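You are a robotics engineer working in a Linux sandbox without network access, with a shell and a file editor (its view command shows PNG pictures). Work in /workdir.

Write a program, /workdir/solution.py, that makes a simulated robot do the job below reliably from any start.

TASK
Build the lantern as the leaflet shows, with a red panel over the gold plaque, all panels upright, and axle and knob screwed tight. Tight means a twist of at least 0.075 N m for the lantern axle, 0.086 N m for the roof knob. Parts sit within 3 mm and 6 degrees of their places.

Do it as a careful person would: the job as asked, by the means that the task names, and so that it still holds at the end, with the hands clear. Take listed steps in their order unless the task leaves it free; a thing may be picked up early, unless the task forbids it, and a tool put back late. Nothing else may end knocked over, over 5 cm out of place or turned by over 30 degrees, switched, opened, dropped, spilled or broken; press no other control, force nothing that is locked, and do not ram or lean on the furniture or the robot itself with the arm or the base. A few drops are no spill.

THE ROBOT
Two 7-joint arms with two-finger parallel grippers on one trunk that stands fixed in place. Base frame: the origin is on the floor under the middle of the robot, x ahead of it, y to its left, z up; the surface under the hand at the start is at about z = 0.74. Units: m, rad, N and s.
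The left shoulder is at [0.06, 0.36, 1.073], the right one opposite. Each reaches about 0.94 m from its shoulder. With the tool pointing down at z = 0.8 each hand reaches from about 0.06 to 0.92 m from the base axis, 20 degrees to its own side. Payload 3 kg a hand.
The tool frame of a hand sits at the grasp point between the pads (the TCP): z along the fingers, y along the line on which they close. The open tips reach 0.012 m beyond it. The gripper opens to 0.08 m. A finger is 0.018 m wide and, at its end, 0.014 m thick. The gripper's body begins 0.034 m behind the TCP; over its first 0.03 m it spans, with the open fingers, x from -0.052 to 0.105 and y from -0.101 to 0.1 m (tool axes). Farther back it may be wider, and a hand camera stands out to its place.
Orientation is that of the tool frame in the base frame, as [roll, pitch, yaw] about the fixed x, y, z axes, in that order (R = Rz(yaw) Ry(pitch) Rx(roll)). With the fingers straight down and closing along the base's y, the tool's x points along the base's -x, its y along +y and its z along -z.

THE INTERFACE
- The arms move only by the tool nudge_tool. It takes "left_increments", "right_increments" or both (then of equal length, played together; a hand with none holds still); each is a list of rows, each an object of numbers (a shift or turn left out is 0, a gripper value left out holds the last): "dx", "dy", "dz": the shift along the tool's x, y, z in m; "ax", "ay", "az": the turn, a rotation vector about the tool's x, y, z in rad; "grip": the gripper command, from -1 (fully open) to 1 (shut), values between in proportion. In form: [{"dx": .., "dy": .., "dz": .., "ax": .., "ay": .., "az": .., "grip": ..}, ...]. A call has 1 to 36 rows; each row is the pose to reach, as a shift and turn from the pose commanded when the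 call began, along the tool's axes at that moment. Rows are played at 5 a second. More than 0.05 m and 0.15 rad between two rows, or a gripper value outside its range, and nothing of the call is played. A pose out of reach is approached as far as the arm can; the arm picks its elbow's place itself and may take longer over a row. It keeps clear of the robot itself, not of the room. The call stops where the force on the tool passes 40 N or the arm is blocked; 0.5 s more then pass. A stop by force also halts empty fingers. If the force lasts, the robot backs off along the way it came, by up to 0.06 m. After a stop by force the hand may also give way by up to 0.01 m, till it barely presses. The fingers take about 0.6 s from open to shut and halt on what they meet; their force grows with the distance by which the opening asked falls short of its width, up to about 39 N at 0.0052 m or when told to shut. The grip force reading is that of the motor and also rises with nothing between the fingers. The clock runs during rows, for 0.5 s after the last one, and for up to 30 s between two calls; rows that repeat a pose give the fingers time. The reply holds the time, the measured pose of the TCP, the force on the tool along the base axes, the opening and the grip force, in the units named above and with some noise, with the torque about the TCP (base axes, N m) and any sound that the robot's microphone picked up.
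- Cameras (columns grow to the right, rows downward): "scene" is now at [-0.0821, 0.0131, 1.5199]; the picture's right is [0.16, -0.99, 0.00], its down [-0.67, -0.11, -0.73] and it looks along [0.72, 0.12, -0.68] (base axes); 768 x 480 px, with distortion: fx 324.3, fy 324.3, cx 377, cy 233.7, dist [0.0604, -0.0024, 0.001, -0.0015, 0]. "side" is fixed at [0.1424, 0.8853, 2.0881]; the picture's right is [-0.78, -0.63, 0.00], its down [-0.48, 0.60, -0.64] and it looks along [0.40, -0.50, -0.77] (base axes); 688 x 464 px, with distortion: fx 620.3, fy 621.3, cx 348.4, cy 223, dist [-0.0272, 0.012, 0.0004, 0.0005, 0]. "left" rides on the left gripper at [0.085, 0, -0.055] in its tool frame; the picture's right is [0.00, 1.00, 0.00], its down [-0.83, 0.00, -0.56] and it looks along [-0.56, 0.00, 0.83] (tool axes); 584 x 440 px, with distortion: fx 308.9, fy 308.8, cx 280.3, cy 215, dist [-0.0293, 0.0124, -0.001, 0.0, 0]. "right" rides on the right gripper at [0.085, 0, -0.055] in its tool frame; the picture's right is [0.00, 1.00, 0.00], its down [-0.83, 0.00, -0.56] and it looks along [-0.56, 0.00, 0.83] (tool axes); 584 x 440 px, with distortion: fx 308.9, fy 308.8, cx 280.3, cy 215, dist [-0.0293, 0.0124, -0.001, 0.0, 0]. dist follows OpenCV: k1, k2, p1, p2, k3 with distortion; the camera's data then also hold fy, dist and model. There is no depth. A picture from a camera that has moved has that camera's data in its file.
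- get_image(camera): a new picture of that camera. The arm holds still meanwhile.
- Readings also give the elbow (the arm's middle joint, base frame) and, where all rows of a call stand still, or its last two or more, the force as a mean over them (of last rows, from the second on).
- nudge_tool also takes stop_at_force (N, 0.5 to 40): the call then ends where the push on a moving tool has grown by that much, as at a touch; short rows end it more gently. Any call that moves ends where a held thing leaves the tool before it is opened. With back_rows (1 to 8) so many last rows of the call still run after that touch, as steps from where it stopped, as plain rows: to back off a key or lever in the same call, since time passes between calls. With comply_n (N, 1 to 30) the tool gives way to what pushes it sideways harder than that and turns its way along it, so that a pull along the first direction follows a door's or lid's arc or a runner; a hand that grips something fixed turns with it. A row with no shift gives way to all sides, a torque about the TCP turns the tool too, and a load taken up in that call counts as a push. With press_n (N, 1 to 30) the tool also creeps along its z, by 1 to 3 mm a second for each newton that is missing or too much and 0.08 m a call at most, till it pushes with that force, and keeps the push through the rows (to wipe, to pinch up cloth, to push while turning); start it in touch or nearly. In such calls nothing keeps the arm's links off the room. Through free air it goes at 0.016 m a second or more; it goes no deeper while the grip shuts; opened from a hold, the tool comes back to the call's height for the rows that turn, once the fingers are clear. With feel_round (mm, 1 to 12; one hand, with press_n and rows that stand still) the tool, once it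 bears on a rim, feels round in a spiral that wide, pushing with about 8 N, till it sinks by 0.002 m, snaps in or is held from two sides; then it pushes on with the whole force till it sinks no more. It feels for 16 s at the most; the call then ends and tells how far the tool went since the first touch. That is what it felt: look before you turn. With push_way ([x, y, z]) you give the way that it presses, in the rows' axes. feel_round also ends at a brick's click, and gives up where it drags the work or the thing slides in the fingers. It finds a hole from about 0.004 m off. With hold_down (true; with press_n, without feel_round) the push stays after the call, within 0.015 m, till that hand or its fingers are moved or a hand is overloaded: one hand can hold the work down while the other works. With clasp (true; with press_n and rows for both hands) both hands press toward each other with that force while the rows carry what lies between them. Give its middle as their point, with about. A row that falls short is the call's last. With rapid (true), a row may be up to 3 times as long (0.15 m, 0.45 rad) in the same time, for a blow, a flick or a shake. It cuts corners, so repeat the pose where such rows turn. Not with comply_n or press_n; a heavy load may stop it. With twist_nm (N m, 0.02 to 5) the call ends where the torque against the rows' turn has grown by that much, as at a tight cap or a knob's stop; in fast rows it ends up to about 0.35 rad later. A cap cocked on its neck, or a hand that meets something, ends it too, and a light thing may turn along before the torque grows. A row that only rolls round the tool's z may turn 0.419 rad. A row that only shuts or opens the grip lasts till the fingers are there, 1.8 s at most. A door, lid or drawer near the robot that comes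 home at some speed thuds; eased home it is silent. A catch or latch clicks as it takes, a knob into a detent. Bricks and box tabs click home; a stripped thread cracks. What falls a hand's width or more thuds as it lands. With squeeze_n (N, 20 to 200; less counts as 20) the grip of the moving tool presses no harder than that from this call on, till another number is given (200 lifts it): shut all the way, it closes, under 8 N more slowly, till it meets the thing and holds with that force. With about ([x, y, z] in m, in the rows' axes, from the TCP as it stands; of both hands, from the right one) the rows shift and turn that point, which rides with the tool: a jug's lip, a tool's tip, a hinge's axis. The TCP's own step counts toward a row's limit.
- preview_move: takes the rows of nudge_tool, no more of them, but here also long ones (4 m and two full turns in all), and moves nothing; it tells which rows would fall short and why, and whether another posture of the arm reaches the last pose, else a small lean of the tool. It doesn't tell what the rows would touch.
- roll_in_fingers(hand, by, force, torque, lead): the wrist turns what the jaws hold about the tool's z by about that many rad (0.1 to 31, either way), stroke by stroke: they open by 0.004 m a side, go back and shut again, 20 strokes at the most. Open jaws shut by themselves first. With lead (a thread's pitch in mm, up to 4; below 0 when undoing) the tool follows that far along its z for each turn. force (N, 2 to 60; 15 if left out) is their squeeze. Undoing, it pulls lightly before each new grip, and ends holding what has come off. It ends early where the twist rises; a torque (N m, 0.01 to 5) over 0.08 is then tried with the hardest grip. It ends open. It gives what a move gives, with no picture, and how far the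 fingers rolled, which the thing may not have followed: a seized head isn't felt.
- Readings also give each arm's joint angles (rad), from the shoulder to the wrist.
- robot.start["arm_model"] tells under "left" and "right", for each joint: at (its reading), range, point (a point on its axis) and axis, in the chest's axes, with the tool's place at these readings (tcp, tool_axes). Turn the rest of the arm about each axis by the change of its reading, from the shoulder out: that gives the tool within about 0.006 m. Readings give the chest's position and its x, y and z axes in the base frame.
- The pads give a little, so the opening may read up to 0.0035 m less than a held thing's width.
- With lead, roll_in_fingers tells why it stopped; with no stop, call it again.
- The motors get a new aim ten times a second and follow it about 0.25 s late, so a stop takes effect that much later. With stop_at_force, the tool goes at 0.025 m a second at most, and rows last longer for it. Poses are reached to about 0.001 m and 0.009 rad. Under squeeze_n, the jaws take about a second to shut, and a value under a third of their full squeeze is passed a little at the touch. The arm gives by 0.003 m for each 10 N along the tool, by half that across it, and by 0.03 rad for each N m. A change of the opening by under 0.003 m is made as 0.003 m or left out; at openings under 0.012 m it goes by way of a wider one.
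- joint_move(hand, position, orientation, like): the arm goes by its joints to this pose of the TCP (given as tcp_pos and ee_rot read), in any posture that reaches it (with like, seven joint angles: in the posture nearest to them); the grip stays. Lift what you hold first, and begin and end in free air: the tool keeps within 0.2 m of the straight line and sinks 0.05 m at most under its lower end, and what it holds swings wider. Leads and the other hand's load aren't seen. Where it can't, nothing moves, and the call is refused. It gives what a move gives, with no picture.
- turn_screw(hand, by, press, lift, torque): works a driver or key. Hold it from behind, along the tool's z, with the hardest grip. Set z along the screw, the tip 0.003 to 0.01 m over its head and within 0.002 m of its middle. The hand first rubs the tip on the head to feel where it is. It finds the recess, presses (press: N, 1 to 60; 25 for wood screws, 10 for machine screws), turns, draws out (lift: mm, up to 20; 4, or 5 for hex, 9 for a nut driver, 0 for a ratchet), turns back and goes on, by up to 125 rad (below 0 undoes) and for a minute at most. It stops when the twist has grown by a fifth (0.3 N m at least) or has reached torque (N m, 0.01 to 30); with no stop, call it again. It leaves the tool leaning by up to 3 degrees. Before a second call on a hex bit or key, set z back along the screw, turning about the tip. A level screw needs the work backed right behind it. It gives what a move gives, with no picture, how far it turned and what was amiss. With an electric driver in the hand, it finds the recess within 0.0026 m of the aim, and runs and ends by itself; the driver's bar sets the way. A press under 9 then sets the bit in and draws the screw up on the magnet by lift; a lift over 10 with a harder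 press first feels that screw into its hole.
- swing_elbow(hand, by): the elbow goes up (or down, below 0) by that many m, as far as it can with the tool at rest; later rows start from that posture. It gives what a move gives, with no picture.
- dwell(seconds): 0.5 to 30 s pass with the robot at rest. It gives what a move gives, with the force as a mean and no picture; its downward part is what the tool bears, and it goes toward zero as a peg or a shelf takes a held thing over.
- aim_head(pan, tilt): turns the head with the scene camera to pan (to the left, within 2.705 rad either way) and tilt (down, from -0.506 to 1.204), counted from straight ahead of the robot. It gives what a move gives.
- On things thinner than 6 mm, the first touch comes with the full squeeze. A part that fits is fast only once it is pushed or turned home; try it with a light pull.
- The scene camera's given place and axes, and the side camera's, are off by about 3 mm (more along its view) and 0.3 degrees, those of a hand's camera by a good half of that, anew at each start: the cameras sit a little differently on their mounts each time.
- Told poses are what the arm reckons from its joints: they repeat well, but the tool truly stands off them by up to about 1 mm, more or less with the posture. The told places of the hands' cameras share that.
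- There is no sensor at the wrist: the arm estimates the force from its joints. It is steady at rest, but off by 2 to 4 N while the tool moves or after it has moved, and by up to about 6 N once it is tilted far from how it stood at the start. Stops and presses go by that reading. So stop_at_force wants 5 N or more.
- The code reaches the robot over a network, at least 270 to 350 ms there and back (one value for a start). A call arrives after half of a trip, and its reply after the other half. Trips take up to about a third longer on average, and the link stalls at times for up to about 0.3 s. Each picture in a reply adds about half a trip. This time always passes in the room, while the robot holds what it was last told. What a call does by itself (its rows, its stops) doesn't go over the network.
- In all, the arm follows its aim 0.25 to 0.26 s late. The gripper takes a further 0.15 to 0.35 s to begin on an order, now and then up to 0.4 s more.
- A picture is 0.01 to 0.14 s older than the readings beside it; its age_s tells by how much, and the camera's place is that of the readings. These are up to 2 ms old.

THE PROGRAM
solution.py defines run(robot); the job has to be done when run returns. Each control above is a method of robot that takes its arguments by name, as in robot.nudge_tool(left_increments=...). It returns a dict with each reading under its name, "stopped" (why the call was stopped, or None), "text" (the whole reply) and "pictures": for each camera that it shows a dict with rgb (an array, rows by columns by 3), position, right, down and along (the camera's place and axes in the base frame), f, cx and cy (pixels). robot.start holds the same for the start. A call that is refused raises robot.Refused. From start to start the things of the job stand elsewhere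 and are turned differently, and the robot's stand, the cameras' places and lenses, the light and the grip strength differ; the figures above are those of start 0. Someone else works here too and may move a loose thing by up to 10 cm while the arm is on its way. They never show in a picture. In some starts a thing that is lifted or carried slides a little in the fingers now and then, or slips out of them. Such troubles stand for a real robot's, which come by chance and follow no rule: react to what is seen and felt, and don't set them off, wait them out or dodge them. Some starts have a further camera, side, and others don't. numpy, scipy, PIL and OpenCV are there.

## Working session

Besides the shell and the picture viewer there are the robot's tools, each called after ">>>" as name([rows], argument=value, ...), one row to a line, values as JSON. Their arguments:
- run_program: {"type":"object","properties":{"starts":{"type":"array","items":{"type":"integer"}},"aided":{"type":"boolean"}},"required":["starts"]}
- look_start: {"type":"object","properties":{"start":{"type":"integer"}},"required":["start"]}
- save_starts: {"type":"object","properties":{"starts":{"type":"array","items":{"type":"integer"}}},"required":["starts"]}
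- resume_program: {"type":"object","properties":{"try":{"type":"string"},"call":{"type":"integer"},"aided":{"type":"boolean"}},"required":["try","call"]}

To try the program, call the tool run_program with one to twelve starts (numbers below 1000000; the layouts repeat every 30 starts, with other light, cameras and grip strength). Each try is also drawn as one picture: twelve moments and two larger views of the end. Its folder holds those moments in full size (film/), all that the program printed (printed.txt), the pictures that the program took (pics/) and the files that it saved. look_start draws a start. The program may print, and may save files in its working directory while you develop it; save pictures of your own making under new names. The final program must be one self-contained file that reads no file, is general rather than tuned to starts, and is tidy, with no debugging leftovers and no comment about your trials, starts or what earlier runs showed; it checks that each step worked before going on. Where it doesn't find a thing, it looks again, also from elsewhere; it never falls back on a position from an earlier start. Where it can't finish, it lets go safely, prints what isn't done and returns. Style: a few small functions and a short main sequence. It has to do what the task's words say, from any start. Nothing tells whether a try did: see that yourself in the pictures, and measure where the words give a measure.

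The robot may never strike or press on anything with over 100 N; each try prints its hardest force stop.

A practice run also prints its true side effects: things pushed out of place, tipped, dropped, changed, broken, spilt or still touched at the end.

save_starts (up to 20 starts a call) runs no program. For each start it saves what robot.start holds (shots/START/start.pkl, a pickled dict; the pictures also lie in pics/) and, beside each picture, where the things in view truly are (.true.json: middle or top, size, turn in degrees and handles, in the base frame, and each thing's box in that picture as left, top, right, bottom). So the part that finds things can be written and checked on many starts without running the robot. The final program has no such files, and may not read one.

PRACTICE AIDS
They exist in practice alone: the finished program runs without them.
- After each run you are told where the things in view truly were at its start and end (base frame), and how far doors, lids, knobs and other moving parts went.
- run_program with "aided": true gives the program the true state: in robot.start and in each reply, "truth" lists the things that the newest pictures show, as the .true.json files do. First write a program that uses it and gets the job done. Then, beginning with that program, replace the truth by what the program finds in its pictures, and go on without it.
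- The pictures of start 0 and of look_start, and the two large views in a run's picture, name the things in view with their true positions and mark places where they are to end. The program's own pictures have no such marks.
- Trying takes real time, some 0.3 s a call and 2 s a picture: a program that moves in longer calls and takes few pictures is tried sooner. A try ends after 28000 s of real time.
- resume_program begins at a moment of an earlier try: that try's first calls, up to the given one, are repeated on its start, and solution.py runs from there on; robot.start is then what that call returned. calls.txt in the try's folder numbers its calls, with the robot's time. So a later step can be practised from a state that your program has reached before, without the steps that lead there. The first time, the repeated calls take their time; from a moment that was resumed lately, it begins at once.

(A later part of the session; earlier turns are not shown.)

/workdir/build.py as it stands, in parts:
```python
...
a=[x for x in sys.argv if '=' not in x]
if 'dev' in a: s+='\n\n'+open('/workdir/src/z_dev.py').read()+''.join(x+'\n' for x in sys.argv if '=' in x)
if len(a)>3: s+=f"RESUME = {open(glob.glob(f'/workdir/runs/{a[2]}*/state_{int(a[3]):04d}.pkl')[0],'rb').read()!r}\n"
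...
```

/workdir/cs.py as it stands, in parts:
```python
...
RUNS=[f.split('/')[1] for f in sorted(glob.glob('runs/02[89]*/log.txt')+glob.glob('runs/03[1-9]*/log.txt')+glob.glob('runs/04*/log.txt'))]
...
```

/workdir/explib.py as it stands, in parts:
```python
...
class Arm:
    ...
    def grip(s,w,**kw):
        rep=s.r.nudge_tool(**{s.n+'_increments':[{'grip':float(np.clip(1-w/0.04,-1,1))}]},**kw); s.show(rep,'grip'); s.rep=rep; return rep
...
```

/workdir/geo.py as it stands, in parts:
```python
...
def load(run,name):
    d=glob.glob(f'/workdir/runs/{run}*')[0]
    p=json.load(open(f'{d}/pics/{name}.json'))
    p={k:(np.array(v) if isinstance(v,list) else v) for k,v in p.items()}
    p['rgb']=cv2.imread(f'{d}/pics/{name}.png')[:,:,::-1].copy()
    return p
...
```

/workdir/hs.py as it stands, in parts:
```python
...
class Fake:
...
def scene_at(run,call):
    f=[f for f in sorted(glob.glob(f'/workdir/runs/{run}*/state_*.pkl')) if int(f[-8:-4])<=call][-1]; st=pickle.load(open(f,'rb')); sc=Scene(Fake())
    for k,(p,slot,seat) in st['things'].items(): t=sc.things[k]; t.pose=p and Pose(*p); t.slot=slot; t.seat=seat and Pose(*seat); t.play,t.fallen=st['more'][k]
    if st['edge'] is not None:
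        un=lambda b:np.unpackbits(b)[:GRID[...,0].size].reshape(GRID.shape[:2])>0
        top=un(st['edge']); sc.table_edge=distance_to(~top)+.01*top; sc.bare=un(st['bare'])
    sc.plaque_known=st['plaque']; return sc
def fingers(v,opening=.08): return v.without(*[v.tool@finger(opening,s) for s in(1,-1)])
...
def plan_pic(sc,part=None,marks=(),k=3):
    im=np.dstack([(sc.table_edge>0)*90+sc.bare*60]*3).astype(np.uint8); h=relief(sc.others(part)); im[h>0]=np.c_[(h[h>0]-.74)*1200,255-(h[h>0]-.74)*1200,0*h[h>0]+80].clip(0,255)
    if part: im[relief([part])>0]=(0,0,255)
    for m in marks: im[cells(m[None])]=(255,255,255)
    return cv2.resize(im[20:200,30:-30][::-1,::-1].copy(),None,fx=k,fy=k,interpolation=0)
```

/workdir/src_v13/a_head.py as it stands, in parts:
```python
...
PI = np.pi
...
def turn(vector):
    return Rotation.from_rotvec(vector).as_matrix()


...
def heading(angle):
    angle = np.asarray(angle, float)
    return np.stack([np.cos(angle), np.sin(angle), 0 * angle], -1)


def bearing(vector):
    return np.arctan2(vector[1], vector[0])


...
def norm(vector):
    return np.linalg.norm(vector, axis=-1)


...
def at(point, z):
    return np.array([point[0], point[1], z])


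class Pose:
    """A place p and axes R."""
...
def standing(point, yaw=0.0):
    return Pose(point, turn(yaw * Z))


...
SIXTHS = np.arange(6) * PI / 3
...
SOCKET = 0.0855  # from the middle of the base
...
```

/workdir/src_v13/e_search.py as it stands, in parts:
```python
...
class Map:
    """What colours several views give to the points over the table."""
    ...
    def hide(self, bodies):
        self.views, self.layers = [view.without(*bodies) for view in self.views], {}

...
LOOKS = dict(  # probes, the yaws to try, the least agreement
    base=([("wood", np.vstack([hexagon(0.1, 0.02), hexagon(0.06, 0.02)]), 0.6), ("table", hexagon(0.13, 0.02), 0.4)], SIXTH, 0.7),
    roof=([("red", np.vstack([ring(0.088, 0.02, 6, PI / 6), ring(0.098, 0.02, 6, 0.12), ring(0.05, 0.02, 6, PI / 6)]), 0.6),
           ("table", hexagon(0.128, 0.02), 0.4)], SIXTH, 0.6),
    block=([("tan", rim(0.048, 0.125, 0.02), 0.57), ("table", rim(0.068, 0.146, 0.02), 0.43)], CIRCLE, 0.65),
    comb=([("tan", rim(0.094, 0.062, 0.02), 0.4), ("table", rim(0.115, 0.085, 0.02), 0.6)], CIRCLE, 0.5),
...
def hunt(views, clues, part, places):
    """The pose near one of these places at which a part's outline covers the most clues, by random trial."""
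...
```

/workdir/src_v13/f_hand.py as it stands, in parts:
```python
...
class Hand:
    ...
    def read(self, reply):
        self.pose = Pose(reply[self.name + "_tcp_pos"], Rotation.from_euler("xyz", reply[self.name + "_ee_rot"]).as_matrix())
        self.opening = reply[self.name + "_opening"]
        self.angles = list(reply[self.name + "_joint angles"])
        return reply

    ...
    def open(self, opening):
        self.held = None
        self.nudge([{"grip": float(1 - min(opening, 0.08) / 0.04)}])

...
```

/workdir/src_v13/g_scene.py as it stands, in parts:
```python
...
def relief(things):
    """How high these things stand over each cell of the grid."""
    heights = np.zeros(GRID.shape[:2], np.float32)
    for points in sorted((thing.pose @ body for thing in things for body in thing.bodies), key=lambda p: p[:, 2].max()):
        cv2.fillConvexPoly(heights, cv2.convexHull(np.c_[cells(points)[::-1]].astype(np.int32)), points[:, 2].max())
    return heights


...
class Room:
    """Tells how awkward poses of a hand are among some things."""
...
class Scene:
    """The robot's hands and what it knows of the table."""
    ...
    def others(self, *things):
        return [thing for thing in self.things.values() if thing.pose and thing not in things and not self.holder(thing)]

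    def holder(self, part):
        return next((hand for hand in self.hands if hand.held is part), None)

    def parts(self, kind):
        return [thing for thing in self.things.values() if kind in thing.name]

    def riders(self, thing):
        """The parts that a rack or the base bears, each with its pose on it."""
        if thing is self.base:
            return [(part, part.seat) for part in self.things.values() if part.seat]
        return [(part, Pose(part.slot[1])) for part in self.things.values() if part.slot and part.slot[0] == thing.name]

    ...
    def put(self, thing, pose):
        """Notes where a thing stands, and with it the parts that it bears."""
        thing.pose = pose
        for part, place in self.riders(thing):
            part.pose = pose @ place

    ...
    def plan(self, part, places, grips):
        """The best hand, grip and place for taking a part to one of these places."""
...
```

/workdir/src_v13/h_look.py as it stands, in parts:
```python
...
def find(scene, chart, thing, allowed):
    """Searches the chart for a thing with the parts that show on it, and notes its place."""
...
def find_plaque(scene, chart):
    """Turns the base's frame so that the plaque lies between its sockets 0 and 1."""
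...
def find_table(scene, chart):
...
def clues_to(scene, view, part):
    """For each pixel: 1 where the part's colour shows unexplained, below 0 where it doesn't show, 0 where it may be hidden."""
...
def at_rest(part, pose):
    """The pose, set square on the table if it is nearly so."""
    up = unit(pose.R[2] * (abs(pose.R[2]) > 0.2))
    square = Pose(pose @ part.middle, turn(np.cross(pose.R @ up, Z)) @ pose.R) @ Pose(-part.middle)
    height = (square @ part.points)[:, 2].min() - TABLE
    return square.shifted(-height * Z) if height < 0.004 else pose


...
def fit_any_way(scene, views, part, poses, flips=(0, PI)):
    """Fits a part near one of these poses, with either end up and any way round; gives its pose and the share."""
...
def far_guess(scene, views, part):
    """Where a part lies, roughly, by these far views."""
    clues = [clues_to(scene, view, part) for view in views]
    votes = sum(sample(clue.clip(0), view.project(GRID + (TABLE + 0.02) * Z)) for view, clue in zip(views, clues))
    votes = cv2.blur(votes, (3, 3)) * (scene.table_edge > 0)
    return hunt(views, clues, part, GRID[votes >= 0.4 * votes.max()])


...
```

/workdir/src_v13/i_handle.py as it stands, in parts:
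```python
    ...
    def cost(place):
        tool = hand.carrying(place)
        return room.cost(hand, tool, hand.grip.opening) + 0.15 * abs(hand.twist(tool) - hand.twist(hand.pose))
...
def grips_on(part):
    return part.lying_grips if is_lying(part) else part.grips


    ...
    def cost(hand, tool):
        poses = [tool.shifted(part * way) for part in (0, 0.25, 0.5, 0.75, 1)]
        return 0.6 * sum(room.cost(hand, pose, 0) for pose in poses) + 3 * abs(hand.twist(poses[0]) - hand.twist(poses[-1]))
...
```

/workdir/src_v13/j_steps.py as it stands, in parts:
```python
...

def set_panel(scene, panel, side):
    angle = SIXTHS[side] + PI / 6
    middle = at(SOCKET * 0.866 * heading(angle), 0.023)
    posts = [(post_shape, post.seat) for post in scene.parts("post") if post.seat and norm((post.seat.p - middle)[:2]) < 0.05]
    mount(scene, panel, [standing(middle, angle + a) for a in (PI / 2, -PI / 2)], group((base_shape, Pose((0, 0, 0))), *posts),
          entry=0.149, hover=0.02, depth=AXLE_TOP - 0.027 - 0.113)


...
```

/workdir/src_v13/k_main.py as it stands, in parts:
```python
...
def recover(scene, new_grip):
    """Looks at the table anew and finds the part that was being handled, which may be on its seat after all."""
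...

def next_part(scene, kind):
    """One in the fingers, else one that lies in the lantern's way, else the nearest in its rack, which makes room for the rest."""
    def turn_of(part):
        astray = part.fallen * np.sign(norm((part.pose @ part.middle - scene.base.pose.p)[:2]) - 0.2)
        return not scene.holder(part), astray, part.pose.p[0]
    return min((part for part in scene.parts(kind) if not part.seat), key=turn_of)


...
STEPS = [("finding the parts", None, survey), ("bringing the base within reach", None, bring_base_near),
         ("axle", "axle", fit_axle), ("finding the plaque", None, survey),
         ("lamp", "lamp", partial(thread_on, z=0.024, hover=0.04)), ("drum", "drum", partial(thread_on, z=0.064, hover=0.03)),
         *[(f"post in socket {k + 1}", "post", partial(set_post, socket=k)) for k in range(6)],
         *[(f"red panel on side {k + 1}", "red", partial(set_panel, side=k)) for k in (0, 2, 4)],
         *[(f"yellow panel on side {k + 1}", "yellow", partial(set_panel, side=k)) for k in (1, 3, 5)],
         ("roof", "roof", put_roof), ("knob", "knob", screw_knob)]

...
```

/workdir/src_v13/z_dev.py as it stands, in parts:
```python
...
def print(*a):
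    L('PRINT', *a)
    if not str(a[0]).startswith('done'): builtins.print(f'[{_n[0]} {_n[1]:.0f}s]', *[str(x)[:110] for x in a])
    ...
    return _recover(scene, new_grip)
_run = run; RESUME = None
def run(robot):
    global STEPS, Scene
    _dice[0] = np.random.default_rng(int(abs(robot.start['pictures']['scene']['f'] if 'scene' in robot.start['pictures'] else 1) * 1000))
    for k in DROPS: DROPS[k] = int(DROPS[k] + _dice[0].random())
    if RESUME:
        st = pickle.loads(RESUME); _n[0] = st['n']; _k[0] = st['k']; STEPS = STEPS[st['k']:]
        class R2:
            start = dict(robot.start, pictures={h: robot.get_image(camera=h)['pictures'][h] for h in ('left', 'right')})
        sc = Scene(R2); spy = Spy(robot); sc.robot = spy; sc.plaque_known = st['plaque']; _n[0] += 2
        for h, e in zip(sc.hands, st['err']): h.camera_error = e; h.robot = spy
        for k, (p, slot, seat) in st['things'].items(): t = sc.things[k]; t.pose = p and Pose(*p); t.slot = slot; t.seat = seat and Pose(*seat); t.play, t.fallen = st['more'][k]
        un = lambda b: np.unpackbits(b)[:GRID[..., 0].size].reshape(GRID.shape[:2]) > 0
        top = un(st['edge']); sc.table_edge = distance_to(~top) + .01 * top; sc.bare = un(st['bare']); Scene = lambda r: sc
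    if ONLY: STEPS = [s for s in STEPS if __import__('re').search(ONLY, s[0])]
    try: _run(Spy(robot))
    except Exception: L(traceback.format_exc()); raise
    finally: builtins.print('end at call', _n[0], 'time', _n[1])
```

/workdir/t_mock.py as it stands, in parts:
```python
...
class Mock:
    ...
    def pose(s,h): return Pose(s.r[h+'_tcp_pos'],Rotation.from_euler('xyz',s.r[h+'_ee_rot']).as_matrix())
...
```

View /workdir/tmp/a.png

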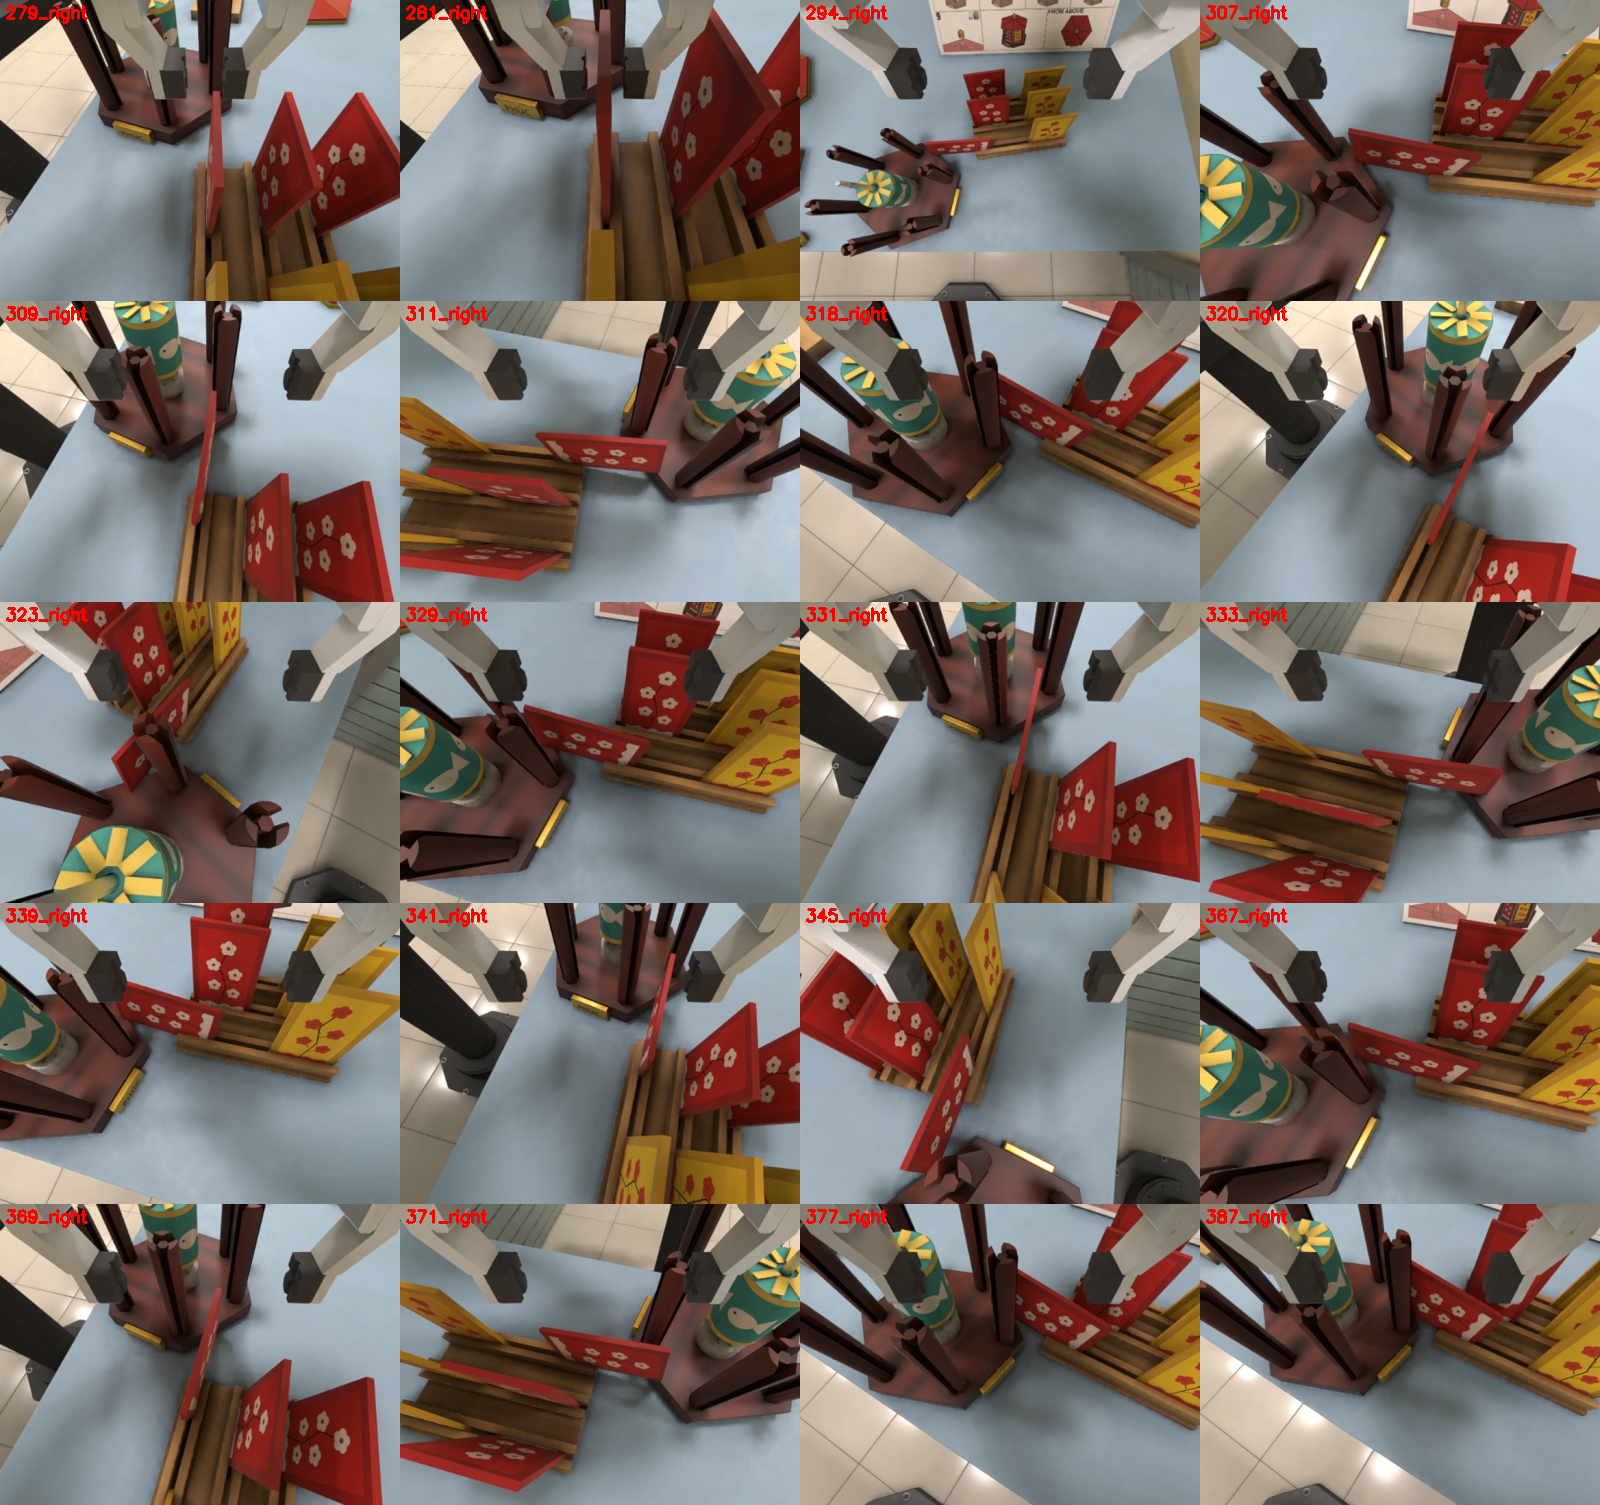

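```bash
cd /workdir && cat > t91.py <<'E'
from cs import *
r='039_start258'
sc=Scene(Fake(258%30))
def VV(n):
    v=V(r,n); return v if 'scene' in n else fingers(v)
# the state before the slip, from the pictures
first=[VV(n) for n in '096_left 097_right 098_scene'.split()]
def do_survey(views):
    chart=Map(views); find_table(sc,chart); found=[]
    for thing in map(sc.things.get,LOOKS):
        if thing.seat or thing.fallen: continue
        if thing.name=='drum': chart.hide([p.pose@b for be in found for p,_ in sc.riders(be) for b in p.bodies])
        ok=find(sc,chart,thing,(sc.table_edge>0)&(relief(found)==0)); print(thing.name,ok,thing.pose and thing.pose.p,thing.pose and round(thing.pose.yaw,3))
        if thing.pose: found.append(thing)
    return chart
ch=do_survey(first); find_plaque(sc,ch); print(sc.plaque_known,sc.base.pose.yaw)
def seat(n,s): t=sc.things[n]; t.slot=None; t.seat=s; t.pose=sc.base.pose@s
seat('axle',standing((0,0,.022))); seat('lamp',standing((0,0,.024))); seat('drum',standing((0,0,.064)))
for k in range(6): seat(f'post {k+1}',standing(at(SOCKET*heading(SIXTHS[k]),.01),SIXTHS[k]))
P=next_part(sc,'red'); print(P.name,P.pose.p)
st=dict(k=12,n=0,things={k:((t.pose.p,t.pose.R) if t.pose else None,t.slot,(t.seat.p,t.seat.R) if t.seat else None) for k,t in sc.things.items()},err=[cal(r,h) for h in('left','right')],plaque=True,
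   more={k:(t.play,t.fallen) for k,t in sc.things.items()},edge=np.packbits(sc.table_edge>0),bare=np.packbits(sc.bare))
pickle.dump(st,open(f'runs/{r}/state_0000.pkl','wb'))
P.slot=None; P.fallen=True
far=[VV(n) for n in '293_left 294_right 298_left 299_right 302_left 303_right 304_scene'.split()]
do_survey(far); g=far_guess(sc,far[:-1],P); print('guess',g@P.middle)
views=[VV(n) for n in '307_right 309_right 311_right'.split()]
P.pose=g; o=hunt(views,[clues_to(sc,v,P) for v in views],P,(g@P.middle)[None]); pose,share=fit_any_way(sc,views,P,[o,g]); P.pose=at_rest(P,pose); print(P.pose@P.middle,P.pose.R,share)
pickle.dump({k:(t.pose.p,t.pose.R) for k,t in sc.things.items() if t.pose},open('tmp/s258.pkl','wb'))
def tryplan(tag,grips):
    try:
        h,gr,_=sc.plan(P,[P.pose],grips); print(tag,h.name,gr.p,gr.width,(P.pose@gr).R[:,2],Room(sc.others(P)).cost(h,P.pose@gr,gr.opening))
    except OutOfReach as e: print(tag,e)
tryplan('as is',P.lying_grips)
cv2.imwrite('tmp/a.png',plan_pic(sc,P,k=4))
for n,side in(('red panel 2',0),('red panel 3',2)):
    a=SIXTHS[side]+PI/6; seat(n,standing(at(SOCKET*.866*heading(a),.023),a+PI/2)); tryplan('after '+n,P.lying_grips)
E
python t91.py
```

```text
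base True [0.6269 0.002  0.74  ] 0.869
roof True [0.892 0.381 0.74 ] 0.218
block True [0.6703 0.3915 0.74  ] -0.001
comb True [ 0.7842 -0.2241  0.74  ] -1.418
leaflet True [ 0.972 -0.258  0.74 ] 0.087
drum True [ 0.6264 -0.3669  0.74  ] 0.0
lamp True [ 0.5994 -0.2025  0.74  ] 0.0
knob True [0.54   0.2004 0.7525] 0.901
True -2.2721363070559963
red panel 1 [ 0.7245 -0.1777  0.748 ]
base True [0.6274 0.0016 0.74  ] -2.275
roof True [0.8908 0.3812 0.74  ] 0.221
block True [0.6697 0.3905 0.74  ] -0.002
comb True [ 0.7845 -0.2245  0.74  ] -1.416
leaflet True [ 0.972 -0.274  0.74 ] 0.087
knob True [0.5248 0.21   0.7525] 0.878
guess [ 0.7161 -0.1048  0.7989]
[ 0.7159 -0.1089  0.7946] [[ 0.0221  0.9937 -0.1102]
 [-0.141   0.1122  0.9836]
 [ 0.9898 -0.0062  0.1426]] 0.7079708305873381
as is no hand gets at the red panel 1
after red panel 2 no hand gets at the red panel 1
after red panel 3 right [ 0.032 -0.     0.04 ] 0.005 [-0.0221  0.141  -0.9898] 2.045704063543922
```

```bash
cd /workdir && sed -n '234,256p' runs/039_start258/calls.txt; sed -n 110,183p src/f_hand.py; sed -n 1,14p src/a_head.py; grep -n "RED_SLOTS\|YELLOW_SLOTS\|PANEL_BODY =" src/*.py | head -5
```

```text
234 672.2 s nudge_tool
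235 674.1 s nudge_tool
236 675.4 s nudge_tool
237 675.7 s get_image
238 681.1 s nudge_tool
239 685.8 s nudge_tool
240 686.1 s get_image
241 689.7 s nudge_tool
242 690.0 s get_image
243 692.1 s nudge_tool
244 694.0 s nudge_tool
245 695.4 s nudge_tool
246 696.6 s nudge_tool
247 698.5 s nudge_tool
248 701.3 s dwell
249 702.6 s nudge_tool
250 703.8 s nudge_tool
251 708.8 s nudge_tool
252 712.4 s nudge_tool
253 716.2 s nudge_tool
254 716.5 s get_image
255 717.0 s get_image
256 719.8 s nudge_tool
                    break
            stopped = self.nudge(rows, **options)
            if stopped or not poses:
                return stopped
        raise self.failure("doesn't get on")

    def touch(self, goal, force=6):
        """Creeps toward goal; tells if it met something."""
        return self.move(goal, pace=0.0013, stop_at_force=force)

    def way_to(self, goal, count, detour=0.0):
        """Poses from here to goal, with the wrist turning within its range; detour bends the way to one side."""
        swing = (self.twist(goal) + bearing(goal.p - self.shoulder)
                 - self.twist(self.pose, self.side * self.angles[6]) - bearing(self.pose.p - self.shoulder))
        way, first, last = goal.p - self.pose.p, tilt(self.pose.R), tilt(goal.R)
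        return [Pose(self.pose.p + part * way + np.sin(PI * part) * detour * np.cross(Z, way),
                     turn(first + part * (last - first)) @ turn(part * swing * Z) @ turn(-first) @ self.pose.R)
                for part in np.linspace(0, 1, count)]

    def is_at(self, goal):
        return norm(self.pose.p - goal.p) < 0.015 and norm(rotvec(self.pose.R.T @ goal.R)) < 0.1

    def swing_over(self, goal):
        """Rises to free air and goes by the joints to an easy posture over goal."""
        start, end = (self.within_reach(Pose(at(pose.p, max(pose.p[2], FREE_AIR)), pose.R)) for pose in (self.pose, goal))
        self.move(start)
        easy = [-self.side * bearing(goal.p - self.shoulder), 0, 0, 1.8, 0, 1.1, self.side * self.twist(goal)]
        with suppress(self.robot.Refused):
            self.read(self.robot.joint_move(hand=self.name, position=end.p.tolist(), like=[float(angle) for angle in easy],
                                            orientation=Rotation.from_matrix(end.R).as_euler("xyz").tolist()))

    def follow(self, way, goal, cramp=2.2, **options):
        """Rises to the way, follows it and goes down to goal; an arm that sticks or winds up beyond cramp is unwound."""
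        way = [self.within_reach(pose) for pose in way]
        clear = [self.pose.shifted(0.025 * Z)] if way[0].p[2] > self.pose.p[2] + 0.03 else []
        self.move(*clear, *way, goal, **options)
        if not self.is_at(goal) or max(map(abs, self.angles[0:5:2])) > cramp:
            self.swing_over(goal)
            self.move(way[-1], way[-1], goal, **options)
        if not self.is_at(goal):
            raise self.failure(f"doesn't reach {goal.p.round(2)}")

    def travel(self, goal, height, **options):
        self.follow([Pose(at(pose.p, max(height, pose.p[2])), pose.R) for pose in self.way_to(goal, 4)], goal, **options)

    def go_aside(self):
        self.travel(self.aside, self.aside.p[2], cramp=1)

    def within_reach(self, tool):
        while self.stretch(tool) > 0.714:
            tool = tool.shifted(0.002 * unit(at(self.shoulder - tool.p, 0)))
        return tool

    def settle(self, tool, slack, point=(0, 0, 0)):
        """Brings a point of the tool frame to just where this pose puts it; small steps come out best from above."""
        for _ in range(7):
            error = tool @ point - self.pose @ point
            if norm(error) > 0.004 or norm(rotvec(self.pose.R.T @ tool.R)) > 0.015:
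                self.move(tool)
            elif norm(error * (1, 1, 0.2)) > slack:
                self.move(self.pose.shifted(0.7 * error + 0.004 * Z), self.pose.shifted(0.7 * error))

    def open(self, opening):
        self.held = None
        self.nudge([{"grip": float(1 - min(opening, 0.08) / 0.04)}])

    def shut(self, force=200):
        self.nudge([{"grip": 1.0}], squeeze_n=force)

    def carrying(self, pose):
        """The pose of the tool that has the held part at this pose."""
        return pose @ self.hold.inverse()


"""Builds the stall lantern: axle, lamp, drum, posts, red and yellow panels, roof, knob."""
import copy
from contextlib import suppress
from functools import partial

import cv2
import numpy as np
from scipy.spatial.transform import Rotation

X, Y, Z = np.eye(3)
PI = np.pi


class Trouble(Exception):
src/d_models.py:107:PANEL_BODY = box(0.0375, 0.0025, 0, 0.123)
src/e_search.py:76:RED_SLOTS, YELLOW_SLOTS = (lattice([x], (-0.052, 0, 0.052), [0.008]) for x in (-0.055, 0.055))
src/g_scene.py:64:    for name, colour, slots, contrast in (("red", "red", RED_SLOTS, -REDDER), ("yellow", "gold", YELLOW_SLOTS, -GOLDEN)):
```

```bash
cd /workdir && cat > t92.py <<'E'
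# a panel toppled in its slot: does a hand get at it at once, or once its fellows are out of the rack?
from cs import *
import collections
from multiprocessing import Pool
def one(run):
    out=[]
    fs=sorted(glob.glob(f'runs/{run}/state_*.pkl')); f=[f for f in fs if pickle.load(open(f,'rb'))['k']==12]
    if not f: return out
    for kind in('red','yellow'):
      for j in range(3):
        for way in ((1,) if kind=='red' else (1,-1)):
            sc=scene_at(run,int(f[0][-8:-4])); comb=sc.things['comb']
            def seat(t,side): a=SIXTHS[side]+PI/6; t.slot=None; t.seat=standing(at(SOCKET*.866*heading(a),.023),a+PI/2); t.pose=sc.base.pose@t.seat
            if kind=='yellow':
                for t,s in zip(sc.parts('red'),(0,2,4)): seat(t,s)
            kin=sorted(sc.parts(kind),key=lambda t:t.pose.p[0]); sides=[0,2,4] if kind=='red' else [1,3,5]
            for t in kin[:j]: seat(t,sides.pop(0))
            P=kin[j]; sl=P.slot[1]; sg=np.sign(sl[0])*way
            P.pose=comb.pose@Pose(np.array(sl)+(sg*(.0375-.025),0,.0375),turn(sg*PI/2*Y)); P.slot=None; P.fallen=True
            def ok():
                try: sc.plan(P,[P.pose],P.lying_grips); return True
                except OutOfReach: return False
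            a=ok()
            for t in kin[j+1:]: seat(t,sides.pop(0))
            out.append((kind,j,way,a,ok()))
    return out
runs=[r for r in RUNS if r.startswith('03')][:30]
with Pool(6) as p: R=sum(p.map(one,runs),[])
for k,v in sorted(collections.Counter(R).items()): print(k,v)
E
time python t92.py; nproc
```

```text
('red', 0, 1, False, False) 2
('red', 0, 1, False, True) 5
('red', 0, 1, True, True) 7
('red', 1, 1, False, False) 1
('red', 1, 1, False, True) 5
('red', 1, 1, True, True) 8
('red', 2, 1, False, False) 1
('red', 2, 1, True, True) 13
('yellow', 0, -1, True, True) 14
('yellow', 0, 1, False, True) 2
('yellow', 0, 1, True, True) 12
('yellow', 1, -1, True, True) 14
('yellow', 1, 1, False, True) 1
('yellow', 1, 1, True, True) 13
('yellow', 2, -1, True, True) 14
('yellow', 2, 1, True, True) 14
2
real	0m14.636s
user	0m27.381s
sys	0m0.755s
```

```bash
cd /workdir && python - <<'E'
import re
def sub(f,a,b):
    s=open(f).read(); assert s.count(a)==1,(f,a); open(f,'w').write(s.replace(a,b))
sub('src/k_main.py','''def next_part(scene, kind):
    """One in the fingers, else one that lies in the lantern's way, else the nearest in its rack, which makes room for the rest."""
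    def turn_of(part):
        astray = part.fallen * np.sign(norm((part.pose @ part.middle - scene.base.pose.p)[:2]) - 0.2)
        return not scene.holder(part), astray, part.pose.p[0]
''','''def in_reach(scene, part, *gone):
    """Whether a hand gets at a part, once these other things are gone."""
    room = Room(scene.others(part, *gone))
    return any(room.cost(hand, part.pose @ grip, grip.opening) < np.inf for hand in scene.hands for grip in grips_on(part))


def next_part(scene, kind):
    """One in the fingers, else one that lies in the lantern's way, else the nearest in its rack, which makes room for the rest.

    A fallen one that is hemmed in by its fellows in the rack waits till they are gone.
    """
    racked = [part for part in scene.parts(kind) if part.slot]

    def turn_of(part):
        hemmed_in = part.fallen and not in_reach(scene, part) and in_reach(scene, part, *racked)
        astray = part.fallen * np.sign(norm((part.pose @ part.middle - scene.base.pose.p)[:2]) - 0.2)
        return not scene.holder(part), hemmed_in, astray, part.pose.p[0]
''')
sub('src/k_main.py','''         *[(f"red panel on side {k + 1}", "red", partial(set_panel, side=k)) for k in (0, 2, 4)],
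         *[(f"yellow panel on side {k + 1}", "yellow", partial(set_panel, side=k)) for k in (1, 3, 5)],
''','''         *[(f"{which} {colour} panel", colour, partial(set_panel, sides=sides))
           for colour, sides in (("red", (0, 2, 4)), ("yellow", (1, 3, 5))) for which in ("first", "second", "third")],
''')
sub('src/j_steps.py','''def set_panel(scene, panel, side):
    angle = SIXTHS[side] + PI / 6
    middle = at(SOCKET * 0.866 * heading(angle), 0.023)
    posts =''','''def set_panel(scene, panel, sides):
    """Slides a panel into the first of these sides that is empty; one in which a fallen panel lies comes last."""
    def middle_of(angle):
        return at(SOCKET * 0.866 * heading(angle), 0.023)

    def filled(angle):
        there = [other for other in scene.parts("panel") if other is not panel
                 and norm((other.pose @ other.points - scene.base.pose @ middle_of(angle))[:, :2]).min() < 0.025]
        return any(other.seat for other in there), len(there)
    angle = min((SIXTHS[side] + PI / 6 for side in sides), key=filled)
    middle = middle_of(angle)
    posts =''')
sub('src/z_dev.py','''    if ONLY:''','''        if FIRST: sc.busy = sc.things[FIRST]; sc.busy.slot = None; sc.tries = 1; recover(sc, False)
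    if ONLY:''')
sub('src/z_dev.py','RESUME = None','RESUME = FIRST = None')
E
cat > t93.py <<'E'
from cs import *
import types
sc=scene_at('039_start258',0); log=[]
def mount(scene,part,seats,*a,**k):
    if part.seat: return
    part.slot=None; part.fallen=False; part.seat=seats[0]; part.pose=scene.base.pose@part.seat; print(part.name,'side',round((bearing(seats[0].p)-PI/6)/(PI/3))%6)
set_panel.__globals__['mount']=mount
def go():
    for name,kind,step in STEPS[12:18]:
        t=time.time(); p=next_part(sc,kind); print(name,f'{time.time()-t:.2f}s',end=': '); step(sc,p)
go(); print()
for turn_by in (0,1,2):
    sc=scene_at('039_start258',0); P=sc.things['red panel 1']; P.slot=None; P.fallen=True; P.pose=Pose(*pickle.load(open('tmp/s258.pkl','rb'))[P.name])
    sc.put(sc.base,sc.base.pose@standing((0,0,0),turn_by*PI/3)); go(); print()
E
python t93.py; python build.py dev 039_start258 0 "ONLY='red'" "FIRST='red panel 1'" CAP=1700
```

```text
first red panel 0.00s: red panel 1 side 0
second red panel 0.00s: red panel 2 side 2
third red panel 0.00s: red panel 3 side 4
first yellow panel 0.00s: yellow panel 1 side 1
second yellow panel 0.00s: yellow panel 2 side 3
third yellow panel 0.00s: yellow panel 3 side 5

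first red panel 0.03s: red panel 2 side 0
second red panel 0.03s: red panel 3 side 2
third red panel 0.01s: red panel 1 side 4
first yellow panel 0.00s: yellow panel 1 side 1
second yellow panel 0.00s: yellow panel 2 side 3
third yellow panel 0.00s: yellow panel 3 side 5

first red panel 0.03s: red panel 2 side 2
second red panel 0.02s: red panel 3 side 4
third red panel 0.01s: red panel 1 side 0
first yellow panel 0.00s: yellow panel 1 side 1
second yellow panel 0.00s: yellow panel 2 side 3
third yellow panel 0.00s: yellow panel 3 side 5

first red panel 0.03s: red panel 2 side 0
second red panel 0.03s: red panel 3 side 2
third red panel 0.01s: red panel 1 side 4
first yellow panel 0.00s: yellow panel 1 side 1
second yellow panel 0.00s: yellow panel 2 side 3
third yellow panel 0.00s: yellow panel 3 side 5

1820 lines
```

>>> resume_program(try="039_start258", call=251)

```text
start 258: the program ran to its end; ended at 928 s after 92 calls; force stops 0; side effects: none; picture: runs/040_start258/film.png
truly, at the start (base frame, m): lantern base middle [0.825, 0.016, 0.759], turned -1.0 degrees; ring lamp middle [0.665, -0.062, 0.75], turned -73.0 degrees; carp drum middle [0.542, -0.094, 0.775], turned -159.0 degrees; grooved post middle [0.636, 0.499, 0.817], turned 0.0 degrees; grooved post middle [0.636, 0.424, 0.817], turned 0.0 degrees; grooved post middle [0.636, 0.349, 0.817], turned 0.0 degrees; grooved post middle [0.702, 0.499, 0.817], turned 0.0 degrees; grooved post middle [0.702, 0.424, 0.817], turned 0.0 degrees; grooved post middle [0.702, 0.349, 0.817], turned 0.0 degrees; red silk panel middle [0.728, -0.177, 0.809], turned -81.0 degrees; yellow silk panel middle [0.745, -0.285, 0.809], turned -81.0 degrees; red silk panel middle [0.78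, -0.169, 0.809], turned -81.0 degrees; yellow silk panel middle [0.797, -0.277, 0.809], turned -81.0 degrees; red silk panel middle [0.831, -0.161, 0.809], turned -81.0 degrees; yellow silk panel middle [0.843, -0.27, 0.809], turned -81.0 degrees; lantern roof middle [0.891, 0.383, 0.767], turned 13.0 degrees
truly, at the end (base frame, m): lantern base middle [0.626, -0.002, 0.759], turned -10.0 degrees; ring lamp middle [0.628, 0.003, 0.774], turned -23.0 degrees; carp drum middle [0.628, 0.002, 0.839], turned -153.0 degrees; grooved post middle [0.71, -0.012, 0.819], turned -10.0 degrees; grooved post middle [0.656, -0.078, 0.819], turned -70.0 degrees; grooved post middle [0.572, -0.062, 0.819], turned -10.0 degrees; grooved post middle [0.598, 0.082, 0.819], turned -10.0 degrees; grooved post middle [0.544, 0.018, 0.819], turned -70.0 degrees; grooved post middle [0.682, 0.067, 0.819], turned -70.0 degrees; red silk panel middle [0.572, 0.05, 0.825], turned -131.0 degrees; yellow silk panel middle [0.746, -0.285, 0.809], turned -81.0 degrees; red silk panel middle [0.614, -0.07, 0.825], turned 169.0 degrees; yellow silk panel middle [0.797, -0.277, 0.809], turned -81.0 degrees; red silk panel middle [0.696, 0.027, 0.825], turned -70.0 degrees; yellow silk panel middle [0.843, -0.27, 0.809], turned -81.0 degrees; lantern roof middle [0.891, 0.383, 0.767], turned 13.0 degrees
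end at call 92 time 927.9
```

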